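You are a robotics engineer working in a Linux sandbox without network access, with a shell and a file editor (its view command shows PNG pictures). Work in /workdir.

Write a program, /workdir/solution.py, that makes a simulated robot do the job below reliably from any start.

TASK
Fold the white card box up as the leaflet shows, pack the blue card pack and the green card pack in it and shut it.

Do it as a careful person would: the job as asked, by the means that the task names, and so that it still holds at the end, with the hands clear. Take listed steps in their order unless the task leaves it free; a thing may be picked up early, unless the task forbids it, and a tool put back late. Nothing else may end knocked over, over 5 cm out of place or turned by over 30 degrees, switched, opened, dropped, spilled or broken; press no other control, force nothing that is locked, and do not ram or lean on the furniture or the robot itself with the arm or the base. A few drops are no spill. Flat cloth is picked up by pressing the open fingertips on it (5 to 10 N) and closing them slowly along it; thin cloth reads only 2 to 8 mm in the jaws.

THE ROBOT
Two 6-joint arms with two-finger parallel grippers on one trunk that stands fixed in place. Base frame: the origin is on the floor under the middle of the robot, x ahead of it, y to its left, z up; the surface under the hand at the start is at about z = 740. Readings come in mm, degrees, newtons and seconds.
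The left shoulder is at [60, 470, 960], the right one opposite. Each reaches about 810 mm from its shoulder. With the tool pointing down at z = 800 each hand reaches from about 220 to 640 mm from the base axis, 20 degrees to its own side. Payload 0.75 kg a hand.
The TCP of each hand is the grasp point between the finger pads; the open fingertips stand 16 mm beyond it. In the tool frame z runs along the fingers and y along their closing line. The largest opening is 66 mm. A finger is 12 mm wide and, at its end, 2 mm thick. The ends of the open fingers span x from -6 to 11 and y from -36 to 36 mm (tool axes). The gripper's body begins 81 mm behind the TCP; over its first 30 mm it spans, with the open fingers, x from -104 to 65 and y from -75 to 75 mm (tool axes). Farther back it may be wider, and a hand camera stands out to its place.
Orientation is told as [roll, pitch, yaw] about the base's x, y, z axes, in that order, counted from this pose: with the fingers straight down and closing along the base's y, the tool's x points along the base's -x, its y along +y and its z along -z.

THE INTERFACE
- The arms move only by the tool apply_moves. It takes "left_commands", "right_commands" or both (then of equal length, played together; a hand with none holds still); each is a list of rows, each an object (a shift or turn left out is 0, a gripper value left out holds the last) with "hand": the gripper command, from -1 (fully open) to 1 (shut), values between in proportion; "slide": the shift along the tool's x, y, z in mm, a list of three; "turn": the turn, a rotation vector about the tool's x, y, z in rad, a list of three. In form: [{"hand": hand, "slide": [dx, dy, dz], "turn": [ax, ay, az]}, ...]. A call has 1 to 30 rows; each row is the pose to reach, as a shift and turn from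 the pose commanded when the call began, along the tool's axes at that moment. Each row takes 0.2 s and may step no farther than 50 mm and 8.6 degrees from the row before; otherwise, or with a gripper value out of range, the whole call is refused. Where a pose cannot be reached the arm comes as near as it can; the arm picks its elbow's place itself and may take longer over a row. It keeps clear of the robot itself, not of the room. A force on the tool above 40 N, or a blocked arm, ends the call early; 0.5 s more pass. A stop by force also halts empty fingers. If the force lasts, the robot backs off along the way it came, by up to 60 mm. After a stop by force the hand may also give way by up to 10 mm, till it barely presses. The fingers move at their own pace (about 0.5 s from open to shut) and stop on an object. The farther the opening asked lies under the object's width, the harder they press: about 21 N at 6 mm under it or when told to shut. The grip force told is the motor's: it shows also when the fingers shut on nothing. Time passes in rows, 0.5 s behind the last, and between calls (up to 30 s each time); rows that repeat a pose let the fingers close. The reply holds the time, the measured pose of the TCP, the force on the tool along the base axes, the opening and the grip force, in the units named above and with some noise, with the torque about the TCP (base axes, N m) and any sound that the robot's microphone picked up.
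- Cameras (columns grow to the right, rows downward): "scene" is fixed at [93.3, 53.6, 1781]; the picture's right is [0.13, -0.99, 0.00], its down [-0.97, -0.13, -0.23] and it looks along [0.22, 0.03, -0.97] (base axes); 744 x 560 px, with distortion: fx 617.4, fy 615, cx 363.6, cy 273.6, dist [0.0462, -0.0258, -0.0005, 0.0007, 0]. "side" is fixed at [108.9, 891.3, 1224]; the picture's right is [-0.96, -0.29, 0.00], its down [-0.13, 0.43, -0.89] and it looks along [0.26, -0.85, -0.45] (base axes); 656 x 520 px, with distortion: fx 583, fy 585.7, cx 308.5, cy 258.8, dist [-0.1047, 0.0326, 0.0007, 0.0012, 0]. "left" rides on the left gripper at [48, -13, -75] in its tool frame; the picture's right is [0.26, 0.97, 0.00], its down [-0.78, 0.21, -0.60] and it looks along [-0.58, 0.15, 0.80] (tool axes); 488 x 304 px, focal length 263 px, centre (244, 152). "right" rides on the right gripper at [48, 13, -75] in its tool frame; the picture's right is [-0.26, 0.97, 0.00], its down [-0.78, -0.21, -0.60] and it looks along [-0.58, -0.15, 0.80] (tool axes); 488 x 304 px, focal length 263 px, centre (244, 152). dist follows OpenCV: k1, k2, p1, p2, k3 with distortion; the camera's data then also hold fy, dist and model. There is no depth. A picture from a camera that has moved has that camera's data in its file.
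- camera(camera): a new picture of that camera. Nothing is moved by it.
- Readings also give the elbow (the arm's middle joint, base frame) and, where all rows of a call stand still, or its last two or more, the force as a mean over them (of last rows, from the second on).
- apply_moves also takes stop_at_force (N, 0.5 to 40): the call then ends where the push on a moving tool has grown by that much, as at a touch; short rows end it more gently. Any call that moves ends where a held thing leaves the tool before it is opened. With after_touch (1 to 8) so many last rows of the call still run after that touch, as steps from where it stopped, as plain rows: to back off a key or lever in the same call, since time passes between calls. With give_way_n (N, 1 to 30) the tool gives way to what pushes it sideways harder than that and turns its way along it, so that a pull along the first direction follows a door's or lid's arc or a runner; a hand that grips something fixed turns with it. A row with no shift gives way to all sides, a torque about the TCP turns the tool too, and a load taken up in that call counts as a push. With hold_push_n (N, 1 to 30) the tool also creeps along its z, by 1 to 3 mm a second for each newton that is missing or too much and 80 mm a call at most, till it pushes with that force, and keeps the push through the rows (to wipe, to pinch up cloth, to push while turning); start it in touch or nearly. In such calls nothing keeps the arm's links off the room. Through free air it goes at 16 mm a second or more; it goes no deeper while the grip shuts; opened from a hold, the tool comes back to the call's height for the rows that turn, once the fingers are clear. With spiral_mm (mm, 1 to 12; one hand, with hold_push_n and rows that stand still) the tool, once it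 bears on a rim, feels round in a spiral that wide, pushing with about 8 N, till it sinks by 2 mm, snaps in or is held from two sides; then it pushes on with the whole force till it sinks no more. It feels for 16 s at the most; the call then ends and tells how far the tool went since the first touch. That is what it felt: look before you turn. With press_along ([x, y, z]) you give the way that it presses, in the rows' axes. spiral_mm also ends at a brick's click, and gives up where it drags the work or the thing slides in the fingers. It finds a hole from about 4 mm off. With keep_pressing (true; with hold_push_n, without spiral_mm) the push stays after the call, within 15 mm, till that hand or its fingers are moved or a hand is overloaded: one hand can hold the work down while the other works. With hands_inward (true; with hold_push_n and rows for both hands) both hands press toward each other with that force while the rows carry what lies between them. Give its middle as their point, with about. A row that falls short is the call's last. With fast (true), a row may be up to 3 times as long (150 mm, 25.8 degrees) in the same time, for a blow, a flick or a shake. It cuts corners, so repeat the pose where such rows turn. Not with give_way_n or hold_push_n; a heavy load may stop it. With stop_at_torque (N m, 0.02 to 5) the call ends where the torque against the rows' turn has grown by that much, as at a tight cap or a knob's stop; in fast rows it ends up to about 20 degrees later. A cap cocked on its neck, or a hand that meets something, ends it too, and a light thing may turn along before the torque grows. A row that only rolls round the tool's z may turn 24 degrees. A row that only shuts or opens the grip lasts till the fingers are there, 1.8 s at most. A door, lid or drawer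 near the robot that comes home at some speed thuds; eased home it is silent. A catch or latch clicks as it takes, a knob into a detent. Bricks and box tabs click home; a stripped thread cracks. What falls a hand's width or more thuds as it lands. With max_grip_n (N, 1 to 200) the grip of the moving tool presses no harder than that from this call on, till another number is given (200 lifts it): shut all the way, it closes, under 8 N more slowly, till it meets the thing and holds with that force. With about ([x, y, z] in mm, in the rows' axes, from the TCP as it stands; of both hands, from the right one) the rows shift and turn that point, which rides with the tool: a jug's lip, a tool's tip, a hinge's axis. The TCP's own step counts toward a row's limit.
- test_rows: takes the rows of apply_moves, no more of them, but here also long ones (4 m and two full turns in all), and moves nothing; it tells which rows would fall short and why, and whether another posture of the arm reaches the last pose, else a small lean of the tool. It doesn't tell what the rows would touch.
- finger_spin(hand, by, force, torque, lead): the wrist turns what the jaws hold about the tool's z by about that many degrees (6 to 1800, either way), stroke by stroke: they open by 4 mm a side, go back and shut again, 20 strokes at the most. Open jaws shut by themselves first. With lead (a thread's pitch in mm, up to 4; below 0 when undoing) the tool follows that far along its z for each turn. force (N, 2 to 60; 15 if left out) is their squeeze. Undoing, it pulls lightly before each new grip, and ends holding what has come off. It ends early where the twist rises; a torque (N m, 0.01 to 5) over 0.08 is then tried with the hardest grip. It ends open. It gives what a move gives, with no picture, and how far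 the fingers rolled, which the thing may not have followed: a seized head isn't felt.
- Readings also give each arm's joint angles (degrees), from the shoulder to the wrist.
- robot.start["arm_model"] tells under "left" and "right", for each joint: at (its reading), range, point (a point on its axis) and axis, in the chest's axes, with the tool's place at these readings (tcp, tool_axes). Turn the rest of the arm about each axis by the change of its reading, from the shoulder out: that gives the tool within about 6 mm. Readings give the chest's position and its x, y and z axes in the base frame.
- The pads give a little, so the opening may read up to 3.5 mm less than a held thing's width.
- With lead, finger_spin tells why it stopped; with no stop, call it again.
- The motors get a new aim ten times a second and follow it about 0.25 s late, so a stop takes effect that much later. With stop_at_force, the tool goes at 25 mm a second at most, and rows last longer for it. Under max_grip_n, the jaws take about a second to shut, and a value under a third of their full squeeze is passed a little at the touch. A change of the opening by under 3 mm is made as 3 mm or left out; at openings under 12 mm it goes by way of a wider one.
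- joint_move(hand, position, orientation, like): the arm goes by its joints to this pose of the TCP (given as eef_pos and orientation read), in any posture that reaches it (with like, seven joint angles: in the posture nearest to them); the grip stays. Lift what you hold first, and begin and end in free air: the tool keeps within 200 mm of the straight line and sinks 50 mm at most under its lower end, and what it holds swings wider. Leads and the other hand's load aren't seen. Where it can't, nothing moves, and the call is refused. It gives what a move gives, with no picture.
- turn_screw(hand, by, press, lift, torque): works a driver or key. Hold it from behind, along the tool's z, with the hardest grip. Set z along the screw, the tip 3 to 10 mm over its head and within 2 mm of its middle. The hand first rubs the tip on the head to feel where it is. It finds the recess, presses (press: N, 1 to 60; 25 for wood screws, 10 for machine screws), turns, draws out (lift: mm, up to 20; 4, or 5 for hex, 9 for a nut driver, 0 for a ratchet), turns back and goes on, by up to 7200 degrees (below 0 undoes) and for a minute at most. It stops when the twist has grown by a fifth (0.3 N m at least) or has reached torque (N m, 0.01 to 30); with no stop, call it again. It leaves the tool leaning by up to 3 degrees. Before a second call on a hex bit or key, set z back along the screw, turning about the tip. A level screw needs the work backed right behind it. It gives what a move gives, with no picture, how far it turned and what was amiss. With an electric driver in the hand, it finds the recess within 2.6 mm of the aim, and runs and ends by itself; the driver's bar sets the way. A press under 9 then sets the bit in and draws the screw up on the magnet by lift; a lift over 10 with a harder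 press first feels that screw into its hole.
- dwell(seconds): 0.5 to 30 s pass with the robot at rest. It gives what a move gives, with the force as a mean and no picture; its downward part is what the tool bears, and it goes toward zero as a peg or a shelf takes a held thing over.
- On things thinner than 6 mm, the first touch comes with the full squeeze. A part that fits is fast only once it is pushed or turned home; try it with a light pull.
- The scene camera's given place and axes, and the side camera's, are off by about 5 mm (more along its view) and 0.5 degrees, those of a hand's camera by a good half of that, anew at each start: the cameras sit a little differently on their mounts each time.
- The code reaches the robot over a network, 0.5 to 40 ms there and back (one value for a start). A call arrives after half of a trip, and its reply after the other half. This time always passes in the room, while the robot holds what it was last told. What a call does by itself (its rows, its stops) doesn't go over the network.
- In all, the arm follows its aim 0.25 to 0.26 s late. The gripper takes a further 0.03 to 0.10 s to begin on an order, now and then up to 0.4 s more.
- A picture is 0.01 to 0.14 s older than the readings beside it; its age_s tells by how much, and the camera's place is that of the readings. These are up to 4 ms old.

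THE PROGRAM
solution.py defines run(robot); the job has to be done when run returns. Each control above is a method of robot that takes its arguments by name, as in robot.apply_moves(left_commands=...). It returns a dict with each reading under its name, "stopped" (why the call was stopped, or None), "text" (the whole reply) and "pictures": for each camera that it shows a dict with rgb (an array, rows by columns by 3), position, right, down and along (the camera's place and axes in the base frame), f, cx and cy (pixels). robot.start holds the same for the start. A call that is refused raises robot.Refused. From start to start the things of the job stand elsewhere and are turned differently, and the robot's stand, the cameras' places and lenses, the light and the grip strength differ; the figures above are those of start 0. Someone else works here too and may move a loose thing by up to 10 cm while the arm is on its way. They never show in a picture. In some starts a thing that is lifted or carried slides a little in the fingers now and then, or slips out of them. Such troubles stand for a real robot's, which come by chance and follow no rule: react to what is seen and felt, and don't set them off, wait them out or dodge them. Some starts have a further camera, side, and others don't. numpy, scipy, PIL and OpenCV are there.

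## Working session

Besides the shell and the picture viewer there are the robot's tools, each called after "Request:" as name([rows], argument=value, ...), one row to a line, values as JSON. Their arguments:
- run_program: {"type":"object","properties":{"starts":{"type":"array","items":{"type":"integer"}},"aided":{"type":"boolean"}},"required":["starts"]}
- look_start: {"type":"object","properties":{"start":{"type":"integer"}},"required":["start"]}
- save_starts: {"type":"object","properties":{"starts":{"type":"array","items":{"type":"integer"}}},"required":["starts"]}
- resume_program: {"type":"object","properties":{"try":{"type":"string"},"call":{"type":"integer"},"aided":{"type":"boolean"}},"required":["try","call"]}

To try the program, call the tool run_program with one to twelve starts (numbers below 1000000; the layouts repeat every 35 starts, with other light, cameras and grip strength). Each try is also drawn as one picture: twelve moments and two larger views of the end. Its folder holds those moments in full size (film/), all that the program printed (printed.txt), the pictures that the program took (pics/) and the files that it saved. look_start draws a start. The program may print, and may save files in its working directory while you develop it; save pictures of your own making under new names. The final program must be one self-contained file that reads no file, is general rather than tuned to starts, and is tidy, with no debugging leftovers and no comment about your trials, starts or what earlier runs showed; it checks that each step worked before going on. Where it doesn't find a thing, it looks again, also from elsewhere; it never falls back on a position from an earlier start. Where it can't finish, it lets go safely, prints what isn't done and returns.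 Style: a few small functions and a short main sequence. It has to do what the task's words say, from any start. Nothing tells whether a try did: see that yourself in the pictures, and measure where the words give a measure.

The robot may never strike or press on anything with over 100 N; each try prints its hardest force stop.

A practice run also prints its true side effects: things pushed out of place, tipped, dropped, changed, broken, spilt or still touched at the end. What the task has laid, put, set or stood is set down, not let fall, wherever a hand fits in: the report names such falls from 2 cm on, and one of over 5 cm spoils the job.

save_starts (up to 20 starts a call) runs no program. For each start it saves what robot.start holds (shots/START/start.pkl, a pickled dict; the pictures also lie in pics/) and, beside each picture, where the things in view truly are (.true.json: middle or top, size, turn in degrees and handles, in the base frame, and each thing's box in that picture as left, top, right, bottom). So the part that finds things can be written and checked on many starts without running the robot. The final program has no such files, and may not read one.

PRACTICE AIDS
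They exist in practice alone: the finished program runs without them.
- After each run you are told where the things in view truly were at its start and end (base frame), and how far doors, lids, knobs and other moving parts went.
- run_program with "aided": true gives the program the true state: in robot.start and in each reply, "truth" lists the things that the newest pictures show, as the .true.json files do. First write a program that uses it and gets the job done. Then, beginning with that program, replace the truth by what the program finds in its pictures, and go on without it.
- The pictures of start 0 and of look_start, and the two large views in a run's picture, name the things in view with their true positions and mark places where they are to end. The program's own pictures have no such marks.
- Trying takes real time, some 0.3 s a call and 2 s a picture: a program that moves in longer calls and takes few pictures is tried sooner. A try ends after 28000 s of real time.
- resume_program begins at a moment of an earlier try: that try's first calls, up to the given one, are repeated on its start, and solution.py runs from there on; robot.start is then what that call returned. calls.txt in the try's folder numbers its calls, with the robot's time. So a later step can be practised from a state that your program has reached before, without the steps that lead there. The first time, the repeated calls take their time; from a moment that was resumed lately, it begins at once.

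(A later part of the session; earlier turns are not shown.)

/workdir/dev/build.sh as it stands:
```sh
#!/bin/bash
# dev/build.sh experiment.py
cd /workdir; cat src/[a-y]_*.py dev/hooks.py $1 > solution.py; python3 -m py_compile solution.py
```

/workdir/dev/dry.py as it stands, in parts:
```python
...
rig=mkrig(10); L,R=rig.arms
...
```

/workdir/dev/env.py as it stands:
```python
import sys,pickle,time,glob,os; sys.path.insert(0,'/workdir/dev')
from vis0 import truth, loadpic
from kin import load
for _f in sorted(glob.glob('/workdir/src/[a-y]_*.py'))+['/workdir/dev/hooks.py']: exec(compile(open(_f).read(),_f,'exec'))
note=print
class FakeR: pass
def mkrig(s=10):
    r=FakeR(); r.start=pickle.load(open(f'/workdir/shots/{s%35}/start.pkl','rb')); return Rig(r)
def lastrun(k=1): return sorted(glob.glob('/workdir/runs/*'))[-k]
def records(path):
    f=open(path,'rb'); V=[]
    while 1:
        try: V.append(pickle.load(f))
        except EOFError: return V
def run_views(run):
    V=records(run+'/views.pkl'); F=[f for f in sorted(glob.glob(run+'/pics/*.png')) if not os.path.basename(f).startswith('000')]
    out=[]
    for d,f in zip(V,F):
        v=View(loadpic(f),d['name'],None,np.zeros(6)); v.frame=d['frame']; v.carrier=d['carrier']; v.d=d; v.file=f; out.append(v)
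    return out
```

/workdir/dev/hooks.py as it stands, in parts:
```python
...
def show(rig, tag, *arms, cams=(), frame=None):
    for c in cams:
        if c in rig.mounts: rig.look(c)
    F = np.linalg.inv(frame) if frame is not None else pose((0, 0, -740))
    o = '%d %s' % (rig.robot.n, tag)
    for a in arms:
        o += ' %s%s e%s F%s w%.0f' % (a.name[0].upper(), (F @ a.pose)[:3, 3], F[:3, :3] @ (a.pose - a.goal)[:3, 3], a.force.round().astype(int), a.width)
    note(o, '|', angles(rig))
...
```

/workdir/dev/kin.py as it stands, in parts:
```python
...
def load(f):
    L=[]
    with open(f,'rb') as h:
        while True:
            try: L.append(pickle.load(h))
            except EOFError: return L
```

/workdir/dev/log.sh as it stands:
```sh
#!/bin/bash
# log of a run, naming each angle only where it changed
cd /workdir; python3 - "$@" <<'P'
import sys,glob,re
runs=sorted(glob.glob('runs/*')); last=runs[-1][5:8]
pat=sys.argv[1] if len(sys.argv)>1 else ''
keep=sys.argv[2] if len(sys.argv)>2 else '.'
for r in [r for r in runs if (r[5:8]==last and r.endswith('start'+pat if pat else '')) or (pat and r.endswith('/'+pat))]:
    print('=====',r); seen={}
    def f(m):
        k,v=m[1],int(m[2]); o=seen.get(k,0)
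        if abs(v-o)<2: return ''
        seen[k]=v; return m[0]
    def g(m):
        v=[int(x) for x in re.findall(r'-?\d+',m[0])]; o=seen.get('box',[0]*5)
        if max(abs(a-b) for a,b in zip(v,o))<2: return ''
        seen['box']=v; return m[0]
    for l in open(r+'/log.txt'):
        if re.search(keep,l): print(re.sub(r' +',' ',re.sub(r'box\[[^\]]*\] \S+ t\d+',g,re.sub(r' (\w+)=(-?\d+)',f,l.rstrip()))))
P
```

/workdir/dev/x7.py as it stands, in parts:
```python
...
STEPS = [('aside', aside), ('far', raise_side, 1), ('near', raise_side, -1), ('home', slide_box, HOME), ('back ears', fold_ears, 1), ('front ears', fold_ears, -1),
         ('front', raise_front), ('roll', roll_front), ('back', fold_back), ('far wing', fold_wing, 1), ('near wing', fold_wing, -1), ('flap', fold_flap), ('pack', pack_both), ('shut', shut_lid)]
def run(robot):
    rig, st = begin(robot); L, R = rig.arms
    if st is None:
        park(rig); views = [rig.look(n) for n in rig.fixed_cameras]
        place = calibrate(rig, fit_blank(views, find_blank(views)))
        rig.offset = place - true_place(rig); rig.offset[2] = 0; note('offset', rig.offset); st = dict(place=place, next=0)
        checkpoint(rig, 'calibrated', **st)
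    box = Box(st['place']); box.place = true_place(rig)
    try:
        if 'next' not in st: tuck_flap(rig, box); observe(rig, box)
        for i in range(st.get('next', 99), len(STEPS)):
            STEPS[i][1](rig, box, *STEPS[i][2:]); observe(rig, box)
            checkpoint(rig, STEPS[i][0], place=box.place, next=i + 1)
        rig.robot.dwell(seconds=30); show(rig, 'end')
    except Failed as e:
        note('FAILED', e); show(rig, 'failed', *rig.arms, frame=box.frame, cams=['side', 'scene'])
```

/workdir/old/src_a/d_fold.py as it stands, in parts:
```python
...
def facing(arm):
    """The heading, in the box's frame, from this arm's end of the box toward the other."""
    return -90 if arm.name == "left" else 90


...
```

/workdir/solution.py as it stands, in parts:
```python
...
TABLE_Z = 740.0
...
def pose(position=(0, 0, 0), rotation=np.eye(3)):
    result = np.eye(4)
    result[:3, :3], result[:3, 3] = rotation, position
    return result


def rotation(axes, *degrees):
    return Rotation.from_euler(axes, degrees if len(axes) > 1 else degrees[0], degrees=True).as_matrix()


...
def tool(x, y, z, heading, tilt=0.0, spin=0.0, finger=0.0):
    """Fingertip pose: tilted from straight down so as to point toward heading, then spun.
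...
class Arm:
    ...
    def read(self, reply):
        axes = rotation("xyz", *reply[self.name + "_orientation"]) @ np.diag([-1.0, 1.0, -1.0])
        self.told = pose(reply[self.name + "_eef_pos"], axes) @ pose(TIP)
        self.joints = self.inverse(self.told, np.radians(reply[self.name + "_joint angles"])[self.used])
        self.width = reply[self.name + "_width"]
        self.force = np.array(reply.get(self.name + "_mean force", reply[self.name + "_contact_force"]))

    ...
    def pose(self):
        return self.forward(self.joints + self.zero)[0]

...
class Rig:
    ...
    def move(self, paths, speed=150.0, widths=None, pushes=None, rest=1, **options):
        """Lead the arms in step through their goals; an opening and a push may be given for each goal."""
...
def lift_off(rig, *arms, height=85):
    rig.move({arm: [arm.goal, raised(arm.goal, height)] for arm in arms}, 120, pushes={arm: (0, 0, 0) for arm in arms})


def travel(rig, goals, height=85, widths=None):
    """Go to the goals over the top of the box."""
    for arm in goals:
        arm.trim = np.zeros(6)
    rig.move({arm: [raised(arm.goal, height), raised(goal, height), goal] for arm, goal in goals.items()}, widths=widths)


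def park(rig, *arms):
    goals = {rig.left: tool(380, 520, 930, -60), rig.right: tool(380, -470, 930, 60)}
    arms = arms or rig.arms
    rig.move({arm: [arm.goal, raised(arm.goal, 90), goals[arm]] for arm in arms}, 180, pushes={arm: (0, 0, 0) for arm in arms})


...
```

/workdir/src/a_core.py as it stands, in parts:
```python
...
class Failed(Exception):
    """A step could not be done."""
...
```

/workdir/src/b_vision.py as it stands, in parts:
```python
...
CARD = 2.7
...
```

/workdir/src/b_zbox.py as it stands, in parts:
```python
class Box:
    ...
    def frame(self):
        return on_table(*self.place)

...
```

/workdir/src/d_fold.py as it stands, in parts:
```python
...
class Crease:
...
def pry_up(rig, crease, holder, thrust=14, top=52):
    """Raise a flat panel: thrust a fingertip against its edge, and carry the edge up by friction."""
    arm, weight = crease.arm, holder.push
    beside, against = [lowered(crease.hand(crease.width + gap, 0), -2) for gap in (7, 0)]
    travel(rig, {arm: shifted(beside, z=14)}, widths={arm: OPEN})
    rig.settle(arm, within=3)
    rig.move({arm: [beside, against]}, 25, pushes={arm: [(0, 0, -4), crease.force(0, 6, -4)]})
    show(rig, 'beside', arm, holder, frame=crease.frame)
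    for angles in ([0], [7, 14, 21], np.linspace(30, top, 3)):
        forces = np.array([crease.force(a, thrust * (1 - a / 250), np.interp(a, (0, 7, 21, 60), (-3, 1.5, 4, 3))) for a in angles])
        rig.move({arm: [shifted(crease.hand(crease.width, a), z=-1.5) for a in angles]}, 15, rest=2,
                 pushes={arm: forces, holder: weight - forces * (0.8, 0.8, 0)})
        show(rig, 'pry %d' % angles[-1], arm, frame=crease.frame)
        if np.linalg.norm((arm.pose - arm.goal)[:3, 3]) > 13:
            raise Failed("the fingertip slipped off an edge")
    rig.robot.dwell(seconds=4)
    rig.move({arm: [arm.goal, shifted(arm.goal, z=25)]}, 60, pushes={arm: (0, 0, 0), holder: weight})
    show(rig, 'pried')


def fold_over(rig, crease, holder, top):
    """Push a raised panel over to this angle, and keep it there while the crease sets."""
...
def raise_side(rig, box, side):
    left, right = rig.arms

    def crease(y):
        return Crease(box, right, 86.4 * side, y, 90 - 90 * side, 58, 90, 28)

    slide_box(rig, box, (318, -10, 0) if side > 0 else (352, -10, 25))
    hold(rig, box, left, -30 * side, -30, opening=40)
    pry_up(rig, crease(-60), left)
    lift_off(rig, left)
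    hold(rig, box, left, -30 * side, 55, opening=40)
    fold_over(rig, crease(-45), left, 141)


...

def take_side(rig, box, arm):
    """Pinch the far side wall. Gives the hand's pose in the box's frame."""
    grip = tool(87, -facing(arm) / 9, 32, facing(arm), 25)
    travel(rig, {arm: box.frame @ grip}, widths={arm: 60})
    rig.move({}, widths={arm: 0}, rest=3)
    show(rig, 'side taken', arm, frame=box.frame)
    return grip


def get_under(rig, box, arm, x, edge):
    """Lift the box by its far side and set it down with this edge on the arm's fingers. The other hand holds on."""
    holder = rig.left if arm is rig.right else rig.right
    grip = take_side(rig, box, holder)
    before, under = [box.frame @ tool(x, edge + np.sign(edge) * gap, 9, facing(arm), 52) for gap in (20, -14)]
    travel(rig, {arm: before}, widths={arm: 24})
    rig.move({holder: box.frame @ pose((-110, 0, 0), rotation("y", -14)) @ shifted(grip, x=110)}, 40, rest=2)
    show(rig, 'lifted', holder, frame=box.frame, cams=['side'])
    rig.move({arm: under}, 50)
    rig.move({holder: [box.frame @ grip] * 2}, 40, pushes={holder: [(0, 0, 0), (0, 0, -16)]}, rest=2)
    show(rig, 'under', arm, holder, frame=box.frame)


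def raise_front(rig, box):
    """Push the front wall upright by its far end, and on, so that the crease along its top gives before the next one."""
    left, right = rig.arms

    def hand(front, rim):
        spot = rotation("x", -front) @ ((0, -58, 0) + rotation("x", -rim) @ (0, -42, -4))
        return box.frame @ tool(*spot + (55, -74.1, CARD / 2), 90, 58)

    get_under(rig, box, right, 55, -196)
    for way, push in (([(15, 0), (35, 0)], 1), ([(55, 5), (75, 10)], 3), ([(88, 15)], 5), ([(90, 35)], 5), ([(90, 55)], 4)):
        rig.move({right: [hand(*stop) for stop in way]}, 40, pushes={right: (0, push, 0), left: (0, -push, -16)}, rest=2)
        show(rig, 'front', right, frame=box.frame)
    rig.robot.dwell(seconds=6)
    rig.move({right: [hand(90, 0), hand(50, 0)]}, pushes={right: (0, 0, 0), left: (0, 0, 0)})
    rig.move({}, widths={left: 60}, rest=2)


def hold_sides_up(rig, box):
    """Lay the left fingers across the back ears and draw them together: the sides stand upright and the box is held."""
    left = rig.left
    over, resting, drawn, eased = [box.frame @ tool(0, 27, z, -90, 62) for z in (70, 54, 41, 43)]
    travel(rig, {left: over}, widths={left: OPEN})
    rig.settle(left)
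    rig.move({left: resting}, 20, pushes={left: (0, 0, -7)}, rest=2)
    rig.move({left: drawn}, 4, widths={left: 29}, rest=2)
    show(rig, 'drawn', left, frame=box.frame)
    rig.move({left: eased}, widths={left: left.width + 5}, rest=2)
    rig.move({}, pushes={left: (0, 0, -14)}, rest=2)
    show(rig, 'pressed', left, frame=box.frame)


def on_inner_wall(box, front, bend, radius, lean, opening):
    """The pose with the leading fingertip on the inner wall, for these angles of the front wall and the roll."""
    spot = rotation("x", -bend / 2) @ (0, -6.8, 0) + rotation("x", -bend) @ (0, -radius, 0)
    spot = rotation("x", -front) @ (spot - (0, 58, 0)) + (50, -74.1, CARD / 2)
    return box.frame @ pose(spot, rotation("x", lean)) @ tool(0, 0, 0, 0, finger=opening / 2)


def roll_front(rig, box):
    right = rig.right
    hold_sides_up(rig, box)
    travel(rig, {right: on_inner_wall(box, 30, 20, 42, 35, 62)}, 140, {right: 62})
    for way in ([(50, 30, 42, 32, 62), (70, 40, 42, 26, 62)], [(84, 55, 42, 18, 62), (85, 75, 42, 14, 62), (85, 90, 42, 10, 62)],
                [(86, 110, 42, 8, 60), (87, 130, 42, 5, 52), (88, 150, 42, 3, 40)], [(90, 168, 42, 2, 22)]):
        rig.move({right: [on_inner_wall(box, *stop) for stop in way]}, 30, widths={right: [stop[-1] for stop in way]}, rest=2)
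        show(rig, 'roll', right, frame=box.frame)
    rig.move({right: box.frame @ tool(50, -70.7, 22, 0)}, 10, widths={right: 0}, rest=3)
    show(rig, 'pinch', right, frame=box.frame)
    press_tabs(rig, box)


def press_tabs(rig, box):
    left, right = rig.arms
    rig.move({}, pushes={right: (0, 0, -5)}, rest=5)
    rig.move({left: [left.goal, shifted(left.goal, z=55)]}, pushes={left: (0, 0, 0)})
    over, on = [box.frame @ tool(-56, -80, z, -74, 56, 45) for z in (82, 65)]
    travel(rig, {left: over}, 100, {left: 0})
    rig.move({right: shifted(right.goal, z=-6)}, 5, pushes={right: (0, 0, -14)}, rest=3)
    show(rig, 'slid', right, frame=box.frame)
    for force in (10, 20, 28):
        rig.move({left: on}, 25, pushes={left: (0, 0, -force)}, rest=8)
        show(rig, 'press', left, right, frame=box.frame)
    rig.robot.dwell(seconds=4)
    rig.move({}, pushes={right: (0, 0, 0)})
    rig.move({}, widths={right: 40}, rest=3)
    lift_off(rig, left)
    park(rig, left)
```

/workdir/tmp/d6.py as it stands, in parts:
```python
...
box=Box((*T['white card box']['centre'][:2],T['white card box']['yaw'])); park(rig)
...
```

```bash
cd /workdir && dev/log.sh 035_start0 | head -60; ls runs/036_start0 runs/036_start0/pics | head -60; cat tmp/d6.py dev/dry.py
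```

```text
===== runs/035_start0
resumed /workdir/runs/034_start0/cp_412.1_369.7_379.0.pkl 0.20000000000004547
170 beside R[26.3 -1.8 3.3] e[ 0.3 -1.8 0.8] F[-4 -9 4] w66 L[-147. 0.3 2.7] e[-1.5 0.3 0.4] F[-2 3 26] w50 | box[357 -5 741] 1 t0 SF=72 SN=70 eFF=81 eNF=89 eFB=82 eNB=89
171 pry 0 R[26.2 -2.1 3.4] e[ 0.2 -2.1 -0.9] F[ -4 -17 0] w66 | 
172 pry 21 R[23. -1.6 24.2] e[ 0.8 -1.6 -1.2] F[ -3 -16 0] w66 | rim=10 in=10
 near 173 {'hands': 2}
173 pry 52 R[-0.3 -1.1 53.4] e[-3.7 -1.1 2.8] F[-1 -9 6] w66 | rim=12 in=48
 near 175 {'hands': 7}
175 pried | in=25
178 observe | 
CHECKPOINT pry front call 179 t 445.9
183 drawn L[ 1.8 24.5 43.9] e[ 1.8 -2.5 2.9] F[-2 1 12] w29 | SF=90 SN=92 eFB=86 eNB=93
185 pressed L[ 2.2 25.6 44.6] e[ 2.2 -1.4 1.6] F[ 2 -3 13] w31 | 
187 roll R[ 57.8 -157.4 32.5] e[ 7.8 -7.8 2.1] F[-2 -6 4] w0 | box[360 5 741] 3 t0 SF=92 eFB=93 eNB=99 rim=9 in=50
188 roll R[ 53.8 -105.1 77.4] e[ 3.8 -4.1 2. ] F[-2 -4 2] w62 | eFF=88 F=58 rim=12 in=56
189 roll R[ 53. -65.8 67.2] e[ 3. -1.3 4.7] F[-3 -3 3] w62 | F=80 in=77
190 roll R[ 52.5 -57.3 39.3] e[ 2.5 10.1 14.6] F[-2 0 11] w41 | F=86 rim=10 in=123
191 roll R[ 49.5 -58.5 28.3] e[-0.5 11.1 9.7] F[-2 1 7] w22 | box[358 1 741] 1 t0 eFF=90 eFB=88 eNB=95 F=90 rim=14 in=139
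192 pinch R[ 48.5 -61.5 27.7] e[-1.5 9.2 5.7] F[-2 1 2] w17 | rim=27 in=134
196 slid R[ 49. -65.7 21.8] e[-1. 5. 5.8] F[-3 -3 22] w8 | eFB=82 eNB=89 rim=60 in=120
197 press L[-56.2 -78.4 63.3] e[-0.2 1.6 -1.7] F[-3 6 14] w0 R[ 49.4 -66.3 21.1] e[-0.6 4.4 5.1] F[-3 -2 21] w8 | box[358 0 743] 1 t1 in=118
198 press L[-55.8 -78.2 62.8] e[ 0.2 1.8 -2.2] F[-2 5 22] w0 R[ 49.8 -66.5 20.1] e[-0.2 4.2 4.1] F[-1 -1 20] w8 | rim=69 in=111
199 press L[-55.5 -77.8 62.3] e[ 0.5 2.2 -2.7] F[-2 4 34] w0 R[ 50. -66.4 19.7] e[-0. 4.3 3.7] F[ 0 0 19] w8 | rim=71 in=109
 !! call 200 ['heard: click, click']
207 observe | rim=81 in=99
CHECKPOINT roll call 208 t 517.1
214 under L[ 2.8 236.8 12.7] e[ 2.8 -3.2 2.7] F[-2 0 1] w50 | box[360 2 744] 2 t2 SF=90 B=14 lid=12 flap=3
217 rim held R[ -4. -69.9 57.8] e[-4. -0.9 -7.2] F[-1 -3 15] w50 | box[360 -2 762] 2 t16 rim=79 lid=1
218 over L[ 3.1 58.1 166.3] e[3.1 1.6 0.2] F[ 0 1 -3] w50 | box[367 -83 777] 2 t29 B=19 lid=12
219 let go L[ 0.4 170.2 261. ] e[0.4 0.2 1. ] F[-2 2 0] w50 | box[366 -73 741] 2 t0 B=3
222 laid L[ 0. 173.7 7. ] e[ 0. -0.3 1. ] F[ 1 -2 9] w50 | box[366 -72 745] 2 t2
225 observe | box[366 -72 741] 2 t0
CHECKPOINT back call 226 t 575.0
233 observe | box[ 336 -182 741] 0 t0 rim=77 in=102
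238 beside L[22. 1.1 6.2] e[5.8 1.1 3.1] F[ 9 -1 4] w66 R[-118.3 -30.5 2.5] e[-1.3 -0.5 -1. ] F[-1 -2 24] w29 | box[ 336 -182 744] 0 t2
239 pry 0 L[17.2 1.5 6.3] e[0.9 1.5 1.4] F[16 0 1] w66 | 
240 pry 21 L[14.3 2.4 20.8] e[ 1.3 2.4 -1.7] F[17 -2 -2] w66 | wF=17
241 pry 52 L[ 0.6 2.5 42.9] e[ 3.2 2.5 -0.7] F[12 -1 4] w66 | wF=48
243 pried | wF=24
250 held L[-60.4 2.9 24.7] e[ 1.7 2.9 -0.8] F[ 5 -1 2] w66 | wF=151
256 observe | box[ 337 -182 741] 1 t0
CHECKPOINT far wing call 257 t 652.5
268 observe | box[ 355 -180 741] -6 t0 rim=75 in=104
272 beside L[16.8 0.8 5.9] e[0.5 0.8 2.8] F[-10 7 12] w66 R[-116.6 29.3 2.2] e[ 0.4 -0.7 -1.3] F[ 2 2 22] w29 | box[ 356 -180 744] -6 t2 wF=90
273 pry 0 L[14.7 1.6 5.8] e[-1.6 1.6 0.8] F[-16 4 3] w66 | 
274 pry 21 L[12.5 1.3 22. ] e[-0.5 1.3 -0.5] F[-15 2 -2] w66 | wN=19
275 pry 52 L[-6.4 0.5 47.6] e[-3.8 0.5 4. ] F[-9 1 5] w66 | wN=56
277 pried | wN=30
284 held L[-63.9 0.3 27. ] e[-1.8 0.3 1.5] F[-2 0 5] w66 | wN=148
290 observe | box[ 355 -180 741] -7 t0
CHECKPOINT near wing call 291 t 731.3
297 under L[ 2. 303.4 12.4] e[ 2. -1.6 2.4] F[-2 1 2] w50 | lid=3 wN=88
300 held L[ 1.9 304. 11.5] e[ 1.9 -1. 1.5] F[-1 2 0] w50 | box[ 355 -180 744] -7 t2 lid=8 flap=9
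302 flap L[ 8. 267.5 35. ] e[ 8. 10.8 -2. ] F[-2 12 -1] w50 | lid=16 flap=36
306 observe | box[ 353 -183 741] -8 t0
CHECKPOINT flap call 307 t 773.2
314 observe | box[354 -4 741] 0 t0 rim=72 lid=2 flap=18
319 at pack R[ 426.6 -437.8 3.3] e[ 2.3 0.7 -0.7] F[1 0 2] w66 | in=107
320 gripped R[ 425.6 -438.2 3.2] e[ 1.3 0.4 -0.8] F[0 0 1] w55 | 
10.6
runs/036_start0:
calls.txt
cp_456.0_369.5_378.7.pkl
cp_526.0_368.4_378.9.pkl
cp_581.3_368.5_379.7.pkl
cp_659.3_368.4_378.5.pkl
film
film.png
log.txt
pics
printed.txt
solution.py
trace.pkl
views.pkl

runs/036_start0/pics:
208_side.json
208_side.png
221_scene.json
221_scene.png
222_side.json
222_side.png
252_scene.json
252_scene.png
253_side.json
253_side.png
259_side.json
259_side.png
272_scene.json
272_scene.png
273_side.json
273_side.png
280_scene.json
280_scene.png
281_side.json
281_side.png
304_scene.json
304_scene.png
305_side.json
305_side.png
313_scene.json
313_scene.png
314_side.json
314_side.png
323_side.json
323_side.png
324_scene.json
324_scene.png
exec(open('/workdir/dev/dry.py').read())
_o=observe
exec(open('/workdir/dev/x7.py').read())
def observe(rig,box):
    if TARGET: box.place=np.array(TARGET.pop(),float)
    _o(rig,box)
TARGET=[]
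def wrap(f):
    def g(rig,box,place): TARGET[:]=[place]; f(rig,box,place); TARGET.clear()
    return g
slide_box=wrap(slide_box); carry_tray=wrap(carry_tray)
rig.robot.last={'left_gripper_force':0,'right_gripper_force':0}; note=lambda *a:None
s=int(sys.argv[1]); T=truth(s)
find_pack=lambda rig,c:(*T[c+' card pack']['centre'][:2],T[c+' card pack']['yaw'])
box=Box((*T['white card box']['centre'][:2],T['white card box']['yaw'])); park(rig)
for st in STEPS:
    print(st[0]); globals()[st[1].__name__](rig,box,*st[2:]); observe(rig,box)
    if st[0]=='aside': T['blue card pack'].update(centre=(440,-345),yaw=0)
# exec this; then call the steps with rig, box.  Prints worst reach/clearance between show() calls
exec(open('/workdir/dev/env.py').read())
rig=mkrig(10); L,R=rig.arms
rig.robot.n=0; rig.robot.dwell=lambda **k: None
Q={'left':[], 'right':[]}; W={}
_cf=Arm.command_for
def cf(a,goal,push):
    prev=a.goal_joints; c=_cf(a,goal,push); f=a.forward(a.goal_joints)[0]
    Q[a.name].append((goal,np.linalg.norm((f-goal)[:3,3]),np.degrees(np.abs(a.goal_joints-prev).max()),np.degrees(np.minimum(a.goal_joints-a.limits[0],a.limits[1]-a.goal_joints).min()),
      np.linalg.norm(apply(c,(-3,0,-216))-a.points[1]), abs(np.degrees(a.goal_joints[4])))); return c
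Arm.command_for=cf
NOW={a.name:(a.goal,66) for a in rig.arms}
def low(k,v): W[k]=min(W.get(k,1e9),v)
def dsend(rig,steps,options):
    n=len(next(iter(steps.values()))); W['rows']=W.get('rows',0)+n+2.5
    for i in range(n):
        for a,rows in steps.items():
            sp=pose(TIP)@np.linalg.inv(a.command)@rows[i][0]@pose(-TIP); low('step',50-np.linalg.norm(sp[:3,3])+7); low('turn',8.6-np.degrees(np.linalg.norm(turn_of(sp)))+11.5); a.command=rows[i][0]
            if Q[a.name]:
                g,e,dj,lim,reach,wr=Q[a.name].pop(0); NOW[a.name]=(g,rows[i][1]); N=a.name[0].upper()
                low(N+'ik',12.5-e); low(N+'jump',32-dj); low(N+'limit',lim); low(N+'reach',606-reach); low(N+'wrist',wr)
        for k,v in clearance(rig,[NOW[a.name][0] for a in rig.arms],[NOW[a.name][1] for a in rig.arms]).items(): low(k,v)
    for a,rows in steps.items(): a.opening=a.width=rows[-1][1]; a.joints=a.goal_joints
    return True
Rig.send=dsend
def show(rig,tag,*a,**k):
    W.pop('rows',0); bad={k:int(v) for k,v in W.items() if v<12}; W.clear()
    if bad: print('   ',tag,bad)
def observe(rig,box,*a,**k): show(rig,'..'); park(rig); show(rig,'parked')
TRAY=[None]
def checkpoint(*a,**k): pass
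_clear=clearance
def clearance(rig,poses,widths):
    out=_clear(rig,poses,widths)
    if TRAY[0] is not None:
        for a,p,w in zip(rig.arms,poses,widths):
            q=np.abs(apply(np.linalg.inv(TRAY[0].frame)@p,hand_points(a,w)))
            d=q[:,:2]-(86.4,71); ring=np.where((d<0).all(1),-d.max(1),np.linalg.norm(np.maximum(d,0),axis=1))
            out[a.name[0].upper()+'tray']=np.hypot(np.maximum(ring-2,0),np.maximum(q[:,2]-60,0)).min()
    return out
```

```bash
cd /workdir && python3 - <<'P'
s=open('src/d_fold.py').read()
i=s.index('def roll_front')
s=s[:i]+'''def roll_front(rig, box):
    left, right = rig.arms
    hold_sides_up(rig, box)
    travel(rig, {right: on_inner_wall(box, 30, 20, 48, 35, 62)}, 140, {right: 62})
    for way in ([(50, 30, 48, 32, 62), (70, 40, 48, 26, 62)], [(84, 55, 48, 18, 62), (85, 75, 48, 14, 62), (85, 90, 48, 10, 62)],
                [(86, 110, 47, 6, 62), (87, 130, 46, 2, 56)], [(88, 150, 45, -2, 42)]):
        rig.move({right: [on_inner_wall(box, *stop) for stop in way]}, 30, widths={right: [stop[-1] for stop in way]}, rest=2)
        show(rig, 'roll', right, frame=box.frame)
    height = right.pose[2, 3] - TABLE_Z - 5

    def pinch(lean):
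        return box.frame @ pose((50, -70.7, height), rotation("x", lean)) @ tool(0, 0, 0, 0)

    rig.move({right: pinch(-8)}, 10, widths={right: 0}, rest=3)
    show(rig, 'pinch', right, frame=box.frame)
    rig.robot.dwell(seconds=3)
    show(rig, 'pinch', right, frame=box.frame)
    rig.move({right: pinch(0)}, 10, rest=3)
    show(rig, 'upright', right, frame=box.frame)
    rig.move({right: pinch(5)}, 10, rest=3, pushes={right: (0, 0, -8)})
    show(rig, 'leant', right, frame=box.frame)
    rig.robot.dwell(seconds=3)
    rig.move({right: pinch(0)}, pushes={right: (0, 0, 0)})
    rig.move({}, widths={right: 30}, rest=3)
    show(rig, 'open', right, frame=box.frame)
    lift_off(rig, left)
    park(rig, left)
'''
open('src/d_fold.py','w').write(s)
s=open('dev/x7.py').read()
s=s.replace("for i in range(st.get('next', 99), len(STEPS)):","for i in range(st.get('next', 99), min(len(STEPS), st.get('next', 99) + COUNT)):")
open('dev/x7.py','w').write(s)
open('dev/build.sh','w').write('''#!/bin/bash
# dev/build.sh experiment.py [number of steps]
cd /workdir; (cat src/[a-y]_*.py dev/hooks.py $1; echo "COUNT = ${2:-99}") > solution.py; python3 -m py_compile solution.py
''')
P
python3 tmp/d6.py 10; dev/build.sh dev/x7.py 1
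```

```text
aside
far
near
    held {'Lwrist': 10}
    .. {'Lwrist': 10}
    parked {'Lwrist': 10}
home
back ears
    ear {'Lwrist': 10}
    ear {'Lwrist': 11}
front ears
    ear {'hands': 11, 'Rwrist': 7}
    ear {'Rwrist': 9, 'hands': 11}
front
    lifted {'Rtable': 11}
    under {'Rtable': 11}
roll
    parked {'step': 8}
back
    lifted {'Ltable': 11}
    under {'Ltable': 11}
far wing
    beside {'Lleaf': 9}
    held {'hands': 10}
    .. {'hands': 11}
near wing
    held {'hands': 10}
    .. {'hands': 11}
flap
    lifted {'Ltable': 11}
    under {'Ltable': 11}
    held {'Ltable': 11}
    flap {'Ltable': 7}
pack
    over spot {'Rlimit': 10}
    set {'Rlimit': 9}
    put {'Rlimit': 9}
shut
    lifted {'Ltable': 11}
    under {'Ltable': 11}
```

Request:
resume_program(try="036_start0", call=185, aided=true)

```text
start 0: the program ran to its end; ended at 542 s after 25 calls; force stops 0; side effects: none; picture: runs/037_start0/film.png
truly, at the start (base frame, mm): white card box middle [316.0, 9.0, 741.0], turned -10.0 degrees; blue card pack middle [341.0, -277.0, 748.0], turned 79.0 degrees; white card box inside top [316.0, 11.0, 743.0], turned -10.0 degrees; green card pack middle [415.0, 431.0, 748.0], turned -54.0 degrees; white card box wall top middle [293.0, -125.0, 741.0], turned to -0.0 degrees (shut 90.0, open 0.0); white card box front wall middle [298.0, -93.0, 741.0], turned to -0.0 degrees (shut 90.0, open 0.0); white card box inner wall middle [288.0, -156.0, 741.0], turned to -0.0 degrees (shut 90.0, open 0.0); white card box right front ear middle [413.0, -109.0, 741.0], turned to -0.0 degrees (shut 90.0, open 0.0); white card box lid middle [349.0, 208.0, 741.0], turned to -0.0 degrees (shut 90.0, open 0.0); white card box right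 side middle [430.0, -10.0, 741.0], turned to -0.0 degrees (shut 90.0, open 0.0); white card box back wall middle [333.0, 111.0, 741.0], turned to -0.0 degrees (shut 90.0, open 0.0); white card box left front ear middle [185.0, -70.0, 741.0], turned to -0.0 degrees (shut 90.0, open 0.0); white card box right lid wing middle [452.0, 194.0, 741.0], turned to 0.0 degrees (shut 90.0, open 0.0); white card box lid flap middle [365.0, 300.0, 741.0], turned to 0.0 degrees (shut 90.0, open 0.0); white card box left lid wing middle [247.0, 228.0, 741.0], turned to 0.0 degrees (shut 90.0, open 0.0); white card box right back ear middle [446.0, 89.0, 741.0], turned to 0.0 degrees (shut 90.0, open 0.0)
truly, at the end (base frame, mm): white card box middle [355.0, -10.0, 742.0], turned 0.0 degrees; blue card pack middle [420.0, -432.0, 748.0], turned 1.0 degrees; white card box inside top [355.0, -8.0, 743.0], turned 0.0 degrees; green card pack middle [415.0, 431.0, 748.0], turned -54.0 degrees; white card box lid flap middle [357.0, 285.0, 742.0], turned to 0.3 degrees (shut 90.0, open 0.0); corner carton middle [660.0, -455.0, 762.0], turned -94.0 degrees; wax tin middle [660.0, -350.0, 767.0], turned -79.0 degrees; white card box wall top middle [354.0, -119.0, 791.0], turned to 55.8 degrees (shut 90.0, open 0.0); white card box lid middle [357.0, 191.0, 741.0], turned to 0.0 degrees (shut 90.0, open 0.0); white card box inner wall middle [354.0, -94.0, 810.0], turned to 38.2 degrees (shut 90.0, open 0.0); white card box right lid wing middle [461.0, 194.0, 742.0], turned to 0.2 degrees (shut 90.0, open 0.0); staple carton middle [660.0, -240.0, 762.0], turned -103.0 degrees; white card box front wall middle [354.0, -102.0, 764.0], turned to 51.9 degrees (shut 90.0, open 0.0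); white card box left lid wing middle [253.0, 196.0, 742.0], turned to 0.7 degrees (shut 90.0, open 0.0); chalk tub middle [740.0, 530.0, 777.0], turned -96.0 degrees; white card box right front ear middle [416.0, -85.0, 774.0], turned to 81.6 degrees (shut 90.0, open 0.0)
truly, parts that move: white card box wall top turns from 90 (shut) to 0 (open) degrees: -0 at the start, -0 to 98.1 on the way, 55.8 at the end; white card box front wall turns from 90 (shut) to 0 (open) degrees: -0 at the start, -0 to 90.5 on the way, 51.9 at the end; white card box inner wall turns from 90 (shut) to 0 (open) degrees: -0 at the start, -0 to 67.3 on the way, 38.2 at the end; white card box right front ear turns from 90 (shut) to 0 (open) degrees: -0 at the start, -0 to 90.2 on the way, 81.6 at the end; white card box lid turns from 90 (shut) to 0 (open) degrees: -0 at the start, -0.1 to -0 on the way, 0 at the end; white card box right side turns from 90 (shut) to 0 (open) degrees: -0 at the start, -0 to 92 on the way, 91 at the end; white card box back wall turns from 90 (shut) to 0 (open) degrees: -0 at the start, -0 to 0.5 on the way, 0 at the end; white card box left front ear turns from 90 (shut) to 0 (open) degrees: -0 at the start, -0 to 103.1 on the way, 89.5 at the end
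```

```bash
cd /workdir && dev/log.sh
```

```text
===== runs/037_start0
resumed /workdir/runs/036_start0/cp_456.0_369.5_378.7.pkl 0.20000000000004547
189 drawn L[ 3.5 27.8 44.1] e[3.5 0.8 3.1] F[-3 4 14] w28 | box[358 -4 741] 1 t0 SF=92 SN=89 eFF=88 eNF=89 eFB=86 eNB=90 F=50 rim=21
191 pressed L[ 3.3 27.1 45.1] e[3.3 0.1 2.1] F[ 1 -1 12] w30 | SN=87
193 roll R[ 49.5 -106.6 95.4] e[-0.5 -1.2 1.2] F[-3 -3 0] w62 | F=78 rim=23 in=2
194 roll R[ 51.8 -58. 65.6] e[ 1.8 -0.5 2.5] F[-4 -5 3] w62 | eFF=90 F=90 rim=65 in=13
195 roll R[ 51.6 -58.7 39.5] e[1.6 3.7 5.6] F[-2 -2 4] w57 | SN=90 rim=97 in=18
196 roll R[ 50.2 -61.3 30.2] e[0.2 5.5 6.3] F[-3 -3 5] w42 | in=37
197 pinch R[ 51.9 -66.2 30.8] e[1.9 4.5 5.6] F[-2 -3 3] w20 | in=63
198 pinch R[ 51.9 -66.2 30.8] e[1.9 4.5 5.6] F[-2 -3 3] w20 | 
199 upright R[ 52.1 -67.2 31.1] e[2.1 3.5 5.9] F[4 4 3] w18 | rim=95 in=66
200 leant R[ 52.1 -67.2 30.9] e[2.1 3.5 5.7] F[5 5 8] w17 | 
203 open R[ 51. -68.4 29. ] e[1. 2.3 3.9] F[-3 -2 3] w31 | rim=93 in=61
208 observe | box[355 -10 742] 0 t0 eFF=82 F=52 rim=56 in=38
CHECKPOINT roll call 209 t 511.4
210 end | 
```

```bash
cd /workdir && python3 - <<'P'
s=open('src/d_fold.py').read()
i=s.index('def roll_front')
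s=s[:i]+'''def roll_front(rig, box):
    left, right = rig.arms

    def pinch(opening, z, lean=-5):
        return box.frame @ pose((50, -75.5 + opening / 2, z), rotation("x", lean)) @ tool(0, 0, 0, 0)

    hold_sides_up(rig, box)
    travel(rig, {right: on_inner_wall(box, 30, 20, 48, 35, 62)}, 140, {right: 62})
    for way in ([(50, 30, 48, 32, 62), (70, 40, 48, 26, 62), (84, 55, 48, 18, 62), (85, 75, 48, 14, 62), (85, 90, 48, 10, 62)],
                [(86, 110, 47, 6, 62), (87, 130, 46, 2, 56), (88, 150, 45, -2, 42)]):
        rig.move({right: [on_inner_wall(box, *stop) for stop in way]}, 30, widths={right: [stop[-1] for stop in way]}, rest=2)
        show(rig, 'roll', right, frame=box.frame)
    for push in (4, 8, 12):
        if right.pose[2, 3] > TABLE_Z + 11:
            rig.move({right: pinch(38, 9)}, 15, widths={right: 38}, pushes={right: (0, 0, -push)}, rest=3)
            show(rig, 'down', right, frame=box.frame)
    rig.move({right: pinch(9.5, 9)}, 6, widths={right: 0}, pushes={right: (0, 0, 0)}, rest=3)
    show(rig, 'pinch', right, frame=box.frame)
    rig.robot.dwell(seconds=3)
    show(rig, 'pinch', right, frame=box.frame)
    rig.move({right: pinch(9.5, 9, 3)}, 10, rest=3, pushes={right: (0, 0, -5)})
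    show(rig, 'leant', right, frame=box.frame)
    rig.move({right: pinch(9.5, 9, 0)}, pushes={right: (0, 0, 0)})
    rig.move({}, widths={right: 30}, rest=3)
    show(rig, 'open', right, frame=box.frame)
    lift_off(rig, left)
    park(rig, left)
'''
open('src/d_fold.py','w').write(s)
P
python3 tmp/d6.py 10 | sed -n '/^roll/,/^back/p'; dev/build.sh dev/x7.py 1
```

```text
roll
back
```

Request:
resume_program(try="036_start0", call=185, aided=true)

```text
start 0: the program ran to its end; ended at 540 s after 22 calls; force stops 0; side effects: order box front is still touched; order box inner is still touched; order box right side is still touched; picture: runs/038_start0/film.png
truly, at the start (base frame, mm): white card box middle [316.0, 9.0, 741.0], turned -10.0 degrees; blue card pack middle [341.0, -277.0, 748.0], turned 79.0 degrees; white card box inside top [316.0, 11.0, 743.0], turned -10.0 degrees; green card pack middle [415.0, 431.0, 748.0], turned -54.0 degrees; white card box wall top middle [293.0, -125.0, 741.0], turned to -0.0 degrees (shut 90.0, open 0.0); white card box front wall middle [298.0, -93.0, 741.0], turned to -0.0 degrees (shut 90.0, open 0.0); white card box inner wall middle [288.0, -156.0, 741.0], turned to -0.0 degrees (shut 90.0, open 0.0); white card box right front ear middle [413.0, -109.0, 741.0], turned to -0.0 degrees (shut 90.0, open 0.0); white card box lid middle [349.0, 208.0, 741.0], turned to -0.0 degrees (shut 90.0, open 0.0); white card box right side middle [430.0, -10.0, 741.0], turned to -0.0 degrees (shut 90.0, open 0.0); white card box back wall middle [333.0, 111.0, 741.0], turned to -0.0 degrees (shut 90.0, open 0.0); white card box left front ear middle [185.0, -70.0, 741.0], turned to -0.0 degrees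 (shut 90.0, open 0.0); white card box right lid wing middle [452.0, 194.0, 741.0], turned to 0.0 degrees (shut 90.0, open 0.0); white card box lid flap middle [365.0, 300.0, 741.0], turned to 0.0 degrees (shut 90.0, open 0.0); white card box left lid wing middle [247.0, 228.0, 741.0], turned to 0.0 degrees (shut 90.0, open 0.0); white card box right back ear middle [446.0, 89.0, 741.0], turned to 0.0 degrees (shut 90.0, open 0.0)
truly, at the end (base frame, mm): white card box middle [320.0, -472.0, 866.0], turned 61.0 degrees; blue card pack middle [420.0, -432.0, 748.0], turned 1.0 degrees; white card box inside top [318.0, -471.0, 867.0], turned 61.0 degrees; green card pack middle [415.0, 431.0, 748.0], turned -54.0 degrees; white card box front wall middle [354.0, -515.0, 925.0], turned to 88.7 degrees (shut 90.0, open 0.0); white card box inner wall middle [337.0, -505.0, 924.0], turned to 106.4 degrees (shut 90.0, open 0.0); white card box wall top middle [335.0, -514.0, 950.0], turned to 45.8 degrees (shut 90.0, open 0.0); white card box right side middle [344.0, -400.0, 919.0], turned to 87.3 degrees (shut 90.0, open 0.0); white card box right back ear middle [278.0, -380.0, 875.0], turned to 77.8 degrees (shut 90.0, open 0.0); white card box left side middle [262.0, -545.0, 862.0], turned to 87.3 degrees (shut 90.0, open 0.0); white card box left back ear middle [227.0, -480.0, 839.0], turned to 88.7 degrees (shut 90.0, open 0.0); white card box back wall middle [250.0, -414.0, 818.0], turned to -0.4 degrees (shut 90.0, open 0.0); white card box right lid wing middle [229.0, -271.0, 804.0], turned to 0.1 degrees (shut 90.0, open 0.0); white card box lid middle [183.0, -358.0, 772.0], turned to 0.3 degrees (shut 90.0, open 0.0); corner carton middle [660.0,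 -455.0, 762.0], turned -94.0 degrees; wax tin middle [660.0, -350.0, 767.0], turned -79.0 degrees
truly, parts that move: white card box wall top turns from 90 (shut) to 0 (open) degrees: -0 at the start, -0 to 60 on the way, 45.8 at the end; white card box front wall turns from 90 (shut) to 0 (open) degrees: -0 at the start, -0 to 90.5 on the way, 88.7 at the end; white card box inner wall turns from 90 (shut) to 0 (open) degrees: -0 at the start, -0 to 120.8 on the way, 106.4 at the end; white card box right front ear turns from 90 (shut) to 0 (open) degrees: -0 at the start, -0 to 90.6 on the way, 89.5 at the end; white card box lid turns from 90 (shut) to 0 (open) degrees: -0 at the start, -0 to 0.3 on the way, 0.3 at the end; white card box right side turns from 90 (shut) to 0 (open) degrees: -0 at the start, -0 to 92 on the way, 87.3 at the end; white card box back wall turns from 90 (shut) to 0 (open) degrees: -0 at the start, -0.4 to 1.1 on the way, -0.4 at the end; white card box left front ear turns from 90 (shut) to 0 (open) degrees: -0 at the start, -0 to 97.6 on the way, 89.5 at the end
```

```bash
cd /workdir && dev/log.sh
```

```text
===== runs/038_start0
resumed /workdir/runs/036_start0/cp_456.0_369.5_378.7.pkl 0.20000000000004547
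189 drawn L[ 8.1 27.8 47. ] e[8.1 0.8 6. ] F[-1 4 14] w29 | box[354 -4 741] 1 t0 SF=92 SN=82 eFF=89 eNF=89 eFB=81 eNB=89 F=50 rim=21
191 pressed L[ 6.1 27.9 45.7] e[6.1 0.9 2.7] F[ 3 -2 12] w35 | 
193 roll R[ 51.8 -59.2 66.4] e[ 1.8 -1.7 3.3] F[-5 -6 4] w62 | eNF=98 F=90 rim=56 in=22
194 roll R[ 52.2 -57.7 35.4] e[ 2.2 9. 11.5] F[-3 -2 10] w42 | SN=84 eFF=91 eNF=93 rim=41 in=90
195 down R[ 51.5 -58.1 8.2] e[ 1.5 -1.6 -0.8] F[-3 -4 6] w38 | SN=86 rim=45 in=104
196 pinch R[ 52.3 -70.2 7. ] e[ 2.3 0.6 -2. ] F[ 5 5 -2] w9 | box[356 -3 742] 1 t1 SN=88 eNF=90 rim=59 in=121
197 pinch R[ 52.3 -70.2 7. ] e[ 2.3 0.6 -2. ] F[ 5 5 -2] w9 | 
198 leant R[ 49.4 -70.1 5.4] e[-0.6 0.7 -3.6] F[ 7 7 -1] w9 | box[354 -2 741] 1 t0
200 open R[ 49. -68.6 9.2] e[-1. 2.1 0.2] F[-3 -2 1] w31 | rim=54 in=112
205 observe | box[ 320 -472 866] 61 t35 SF=87 eFB=78 rim=46 in=106
CHECKPOINT roll call 206 t 509.7
207 end | 
```

```bash
cd /workdir && for s in 0 10; do dev/log.sh 034_start$s 'held|observe|ear|pried' | head -26 | cut -c1-170; done; python3 - <<'P'
import json,glob
for f in sorted(glob.glob('/workdir/shots/0/pics/*scene*.true.json')+glob.glob('/workdir/shots/0/*scene*.true.json'))[:1]:
    d=json.load(open(f)); 
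    for t in (d if isinstance(d,list) else d.get('things',[]))[:6]: print(t)
P
```

```text
===== runs/034_start0
47 observe | box[316 9 741] -10 t0
54 observe | box[313 -4 742] 0 t0
63 pried | box[313 -8 741] 0 t0 SF=27
70 held R[-63.9 -1.9 34.8] e[ 3.1 -1.9 0.9] F[6 2 4] w66 | SF=137 eFF=-5 eFB=-5
75 observe | 
82 observe | box[341 -5 742] 21 t0
88 observe | box[347 -3 742] 24 t0
97 pried | box[348 -5 741] 24 t0 SF=81 SN=30
104 held R[-67. -1.1 35.8] e[-0.1 -1.1 1.8] F[-6 -5 6] w66 | box[351 -7 741] 26 t0 SN=138 eNF=-6 eNB=-6
109 observe | 
CHECKPOINT near call 110 t 270.1
116 observe | box[357 -5 742] 4 t0 eNF=-1
122 observe | box[355 -5 742] 1 t0
125 observe | 
131 ear L[76.3 31.5 20.5] e[12.7 1.1 7.5] F[-2 3 2] w0 | SF=73 SN=80 eFB=160
138 ear L[-78.8 23.6 14.1] e[-15.2 -6.8 1.1] F[-2 3 2] w0 | SN=74 eFB=82 eNB=172
145 observe | 
CHECKPOINT back ears call 146 t 356.9
151 ear R[ 74.5 -32.3 20.1] e[10.9 -1.8 7.1] F[-3 -3 2] w0 | box[357 -5 741] 1 t0 eFF=159 eNB=89
 near 158 {'hands': 5}
158 ear R[-80.3 -21.9 14.4] e[-16.7 8.6 1.4] F[ 0 -3 2] w0 | SN=71 eFF=81 eNF=172
165 observe | 
CHECKPOINT front ears call 166 t 412.1
===== runs/034_start10
48 observe | box[325 65 741] -7 t0
55 observe | box[320 -4 742] -2 t0
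61 observe | box[320 -9 742] -2 t0
67 observe | box[317 -10 742] -1 t0
76 pried | box[317 -13 741] -2 t0 SF=26
83 held R[-63.6 -0.6 36.2] e[ 3.3 -0.6 2.2] F[6 1 5] w66 | box[318 -15 741] -2 t0 SF=138 eFF=-8 eFB=-7
88 observe | 
95 observe | box[344 -13 742] 19 t0 eFF=-2
101 observe | box[349 -11 742] 24 t0
110 pried | box[351 -14 741] 24 t0 SF=78 SN=29
117 held R[-66. -0.7 36.4] e[ 1. -0.7 2.4] F[-5 -3 6] w66 | box[354 -16 741] 26 t0 SN=136 eNF=-3 eNB=-3
122 observe | eNF=-1
CHECKPOINT near call 123 t 297.1
129 observe | box[359 -15 742] 9 t0
135 observe | box[358 -14 742] 2 t0
138 observe | 
144 ear L[77.6 35.3 15.6] e[13.9 4.9 2.6] F[-4 2 1] w0 | SF=74 SN=68 eFB=164 eNB=-1
151 ear L[-80. 26.5 11.2] e[-16.4 -4. -1.8] F[-1 4 0] w0 | SN=75 eFB=84 eNB=172
158 observe | 
CHECKPOINT back ears call 159 t 383.1
164 ear R[ 73.8 -30.8 19.9] e[10.2 -0.3 6.9] F[-2 -2 1] w0 | eFF=159 eNB=89
 near 171 {'hands': 4}
171 ear R[-79. -20.4 14.5] e[-15.4 10.1 1.5] F[-1 -3 2] w0 | SN=71 eFF=82 eNF=172
178 observe | box[360 -16 742] 2 t0 eNF=90
CHECKPOINT front ears call 179 t 438.3
{'name': 'white card box', 'centre': [316.0, 9.0, 741.0], 'size': [173.0, 148.0, 3.0], 'yaw': -10.0, 'tilt': 0, 'foot_top_z': [740.0, 743.0], 'box': [353, 229, 464, 348]}
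{'name': 'blue card pack', 'centre': [341.0, -277.0, 748.0], 'size': [85.0, 55.0, 17.0], 'yaw': 79.0, 'tilt': 0, 'foot_top_z': [740.0, 757.0], 'box': [548, 269, 605, 315]}
{'name': 'white card box inside', 'top': [316.0, 11.0, 743.0], 'size': [146.0, 111.0], 'yaw': -10.0}
{'name': 'green card pack', 'centre': [415.0, 431.0, 748.0], 'size': [85.0, 55.0, 17.0], 'yaw': -54.0, 'tilt': 0, 'foot_top_z': [740.0, 757.0], 'box': [156, 201, 208, 229]}
{'name': 'white card box wall top', 'centre': [293.0, -125.0, 741.0], 'moves': 'turns', 'axis': [-0.99, 0.17, 0.0], 'pivot': [294.0, -121.0, 741.0], 'now': -0.0, 'shut_open': [90.0, 0.0], 'box': [471, 264, 499, 358]}
{'name': 'white card box front wall', 'centre': [298.0, -93.0, 741.0], 'moves': 'turns', 'axis': [-0.99, 0.17, 0.0], 'pivot': [303.0, -64.0, 741.0], 'now': -0.0, 'shut_open': [90.0, 0.0], 'box': [437, 253, 497, 359]}
```

```bash
cd /workdir && python3 - <<'P'
s=open('src/d_fold.py').read()
s=s.replace('''        if np.linalg.norm((arm.pose - arm.goal)[:3, 3]) > 13:
            raise Failed("the fingertip slipped off an edge")
''','')
s=s.replace("fold_over(rig, crease(-45), left, 141)","fold_over(rig, crease(-45), left, 156)")
i=s.index('def take_side'); j=s.index('def get_under')
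s=s[:i]+'''def take_side(rig, box, arm, side=1, tilt=25):
    """Pinch a side wall, which sets it upright. Gives the hand's pose in the box's frame."""
    grip = tool(87 * side, -facing(arm) / 9, 20 + tilt / 2, facing(arm), tilt)
    travel(rig, {arm: box.frame @ grip}, widths={arm: 60})
    rig.move({}, widths={arm: 0}, rest=3)
    show(rig, 'side taken', arm, frame=box.frame)
    return grip


def let_go(rig, arm):
    rig.move({arm: [arm.goal] * 2}, widths={arm: [arm.opening, 56]}, pushes={arm: (0, 0, 0)}, rest=3)


'''+s[j:]
s=s.replace('''    get_under(rig, box, right, 55, -196)
''','''    take_side(rig, box, left, -1)
    let_go(rig, left)
    get_under(rig, box, right, 55, -196)
''')
s=s.replace('''    rig.move({}, widths={left: 60}, rest=2)


def hold_sides_up''','''    let_go(rig, left)


def hold_sides_up''')
i=s.index('def hold_sides_up')
s=s[:i]+'''def on_inner_wall(box, front, bend, radius, lean, opening):
    """The pose with the leading fingertip on the inner wall, for these angles of the front wall and the roll."""
    spot = rotation("x", -bend / 2) @ (0, -6.8, 0) + rotation("x", -bend) @ (0, -radius, 0)
    spot = rotation("x", -front) @ (spot - (0, 58, 0)) + (30, -74.1, CARD / 2)
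    return box.frame @ pose(spot, rotation("x", lean)) @ tool(0, 0, 0, 0, finger=opening / 2)


def roll_front(rig, box):
    left, right = rig.arms

    def astride(opening):
        return box.frame @ pose((30, -75.5 + opening / 2, 9), rotation("x", -5)) @ tool(0, 0, 0, 0)

    take_side(rig, box, left, tilt=40)
    rig.move({}, pushes={left: (0, 0, -18)})
    travel(rig, {right: on_inner_wall(box, 30, 20, 48, 35, 62)}, 140, {right: 62})
    for way in ([(50, 30, 48, 32, 62), (70, 40, 48, 26, 62), (84, 55, 48, 18, 62), (85, 75, 48, 14, 62), (85, 90, 48, 10, 62)],
                [(86, 110, 47, 6, 62), (87, 130, 46, 2, 56), (88, 150, 45, -2, 42)]):
        rig.move({right: [on_inner_wall(box, *stop) for stop in way]}, 30, widths={right: [stop[-1] for stop in way]}, rest=2)
        show(rig, 'roll', right, left, frame=box.frame)
    for push in (4, 8, 12):
        if right.pose[2, 3] > TABLE_Z + 11:
            rig.move({right: astride(40)}, 15, widths={right: 40}, pushes={right: (0, 0, -push)}, rest=3)
            show(rig, 'down', right, frame=box.frame)
    rig.robot.dwell(seconds=8)
    rig.move({right: astride(9.5)}, 6, widths={right: 0}, pushes={right: (0, 0, 0)}, rest=3)
    show(rig, 'pinch', right, frame=box.frame)
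    rig.move({}, widths={right: 12}, rest=5)
    show(rig, 'eased', right, frame=box.frame)
    let_go(rig, right)
    show(rig, 'open', right, frame=box.frame)
    lift_off(rig, right, height=120)
    park(rig, right)
    let_go(rig, left)
'''
open('src/d_fold.py','w').write(s)
P
python3 tmp/d6.py 10 | sed -n '1,/^back$/p'; dev/build.sh dev/x7.py 8
```

```text
aside
far
near
    held {'Lwrist': 10}
    .. {'Lwrist': 10}
    parked {'Lwrist': 10}
home
back ears
    ear {'Lwrist': 10}
    ear {'Lwrist': 11}
front ears
    ear {'hands': 11, 'Rwrist': 7}
    ear {'Rwrist': 9, 'hands': 11}
front
    lifted {'Rtable': 11}
    under {'Rtable': 11}
roll
    roll {'hands': 2}
    roll {'hands': 4}
    down {'hands': 1}
    pinch {'hands': 0}
    .. {'hands': 1}
back
```

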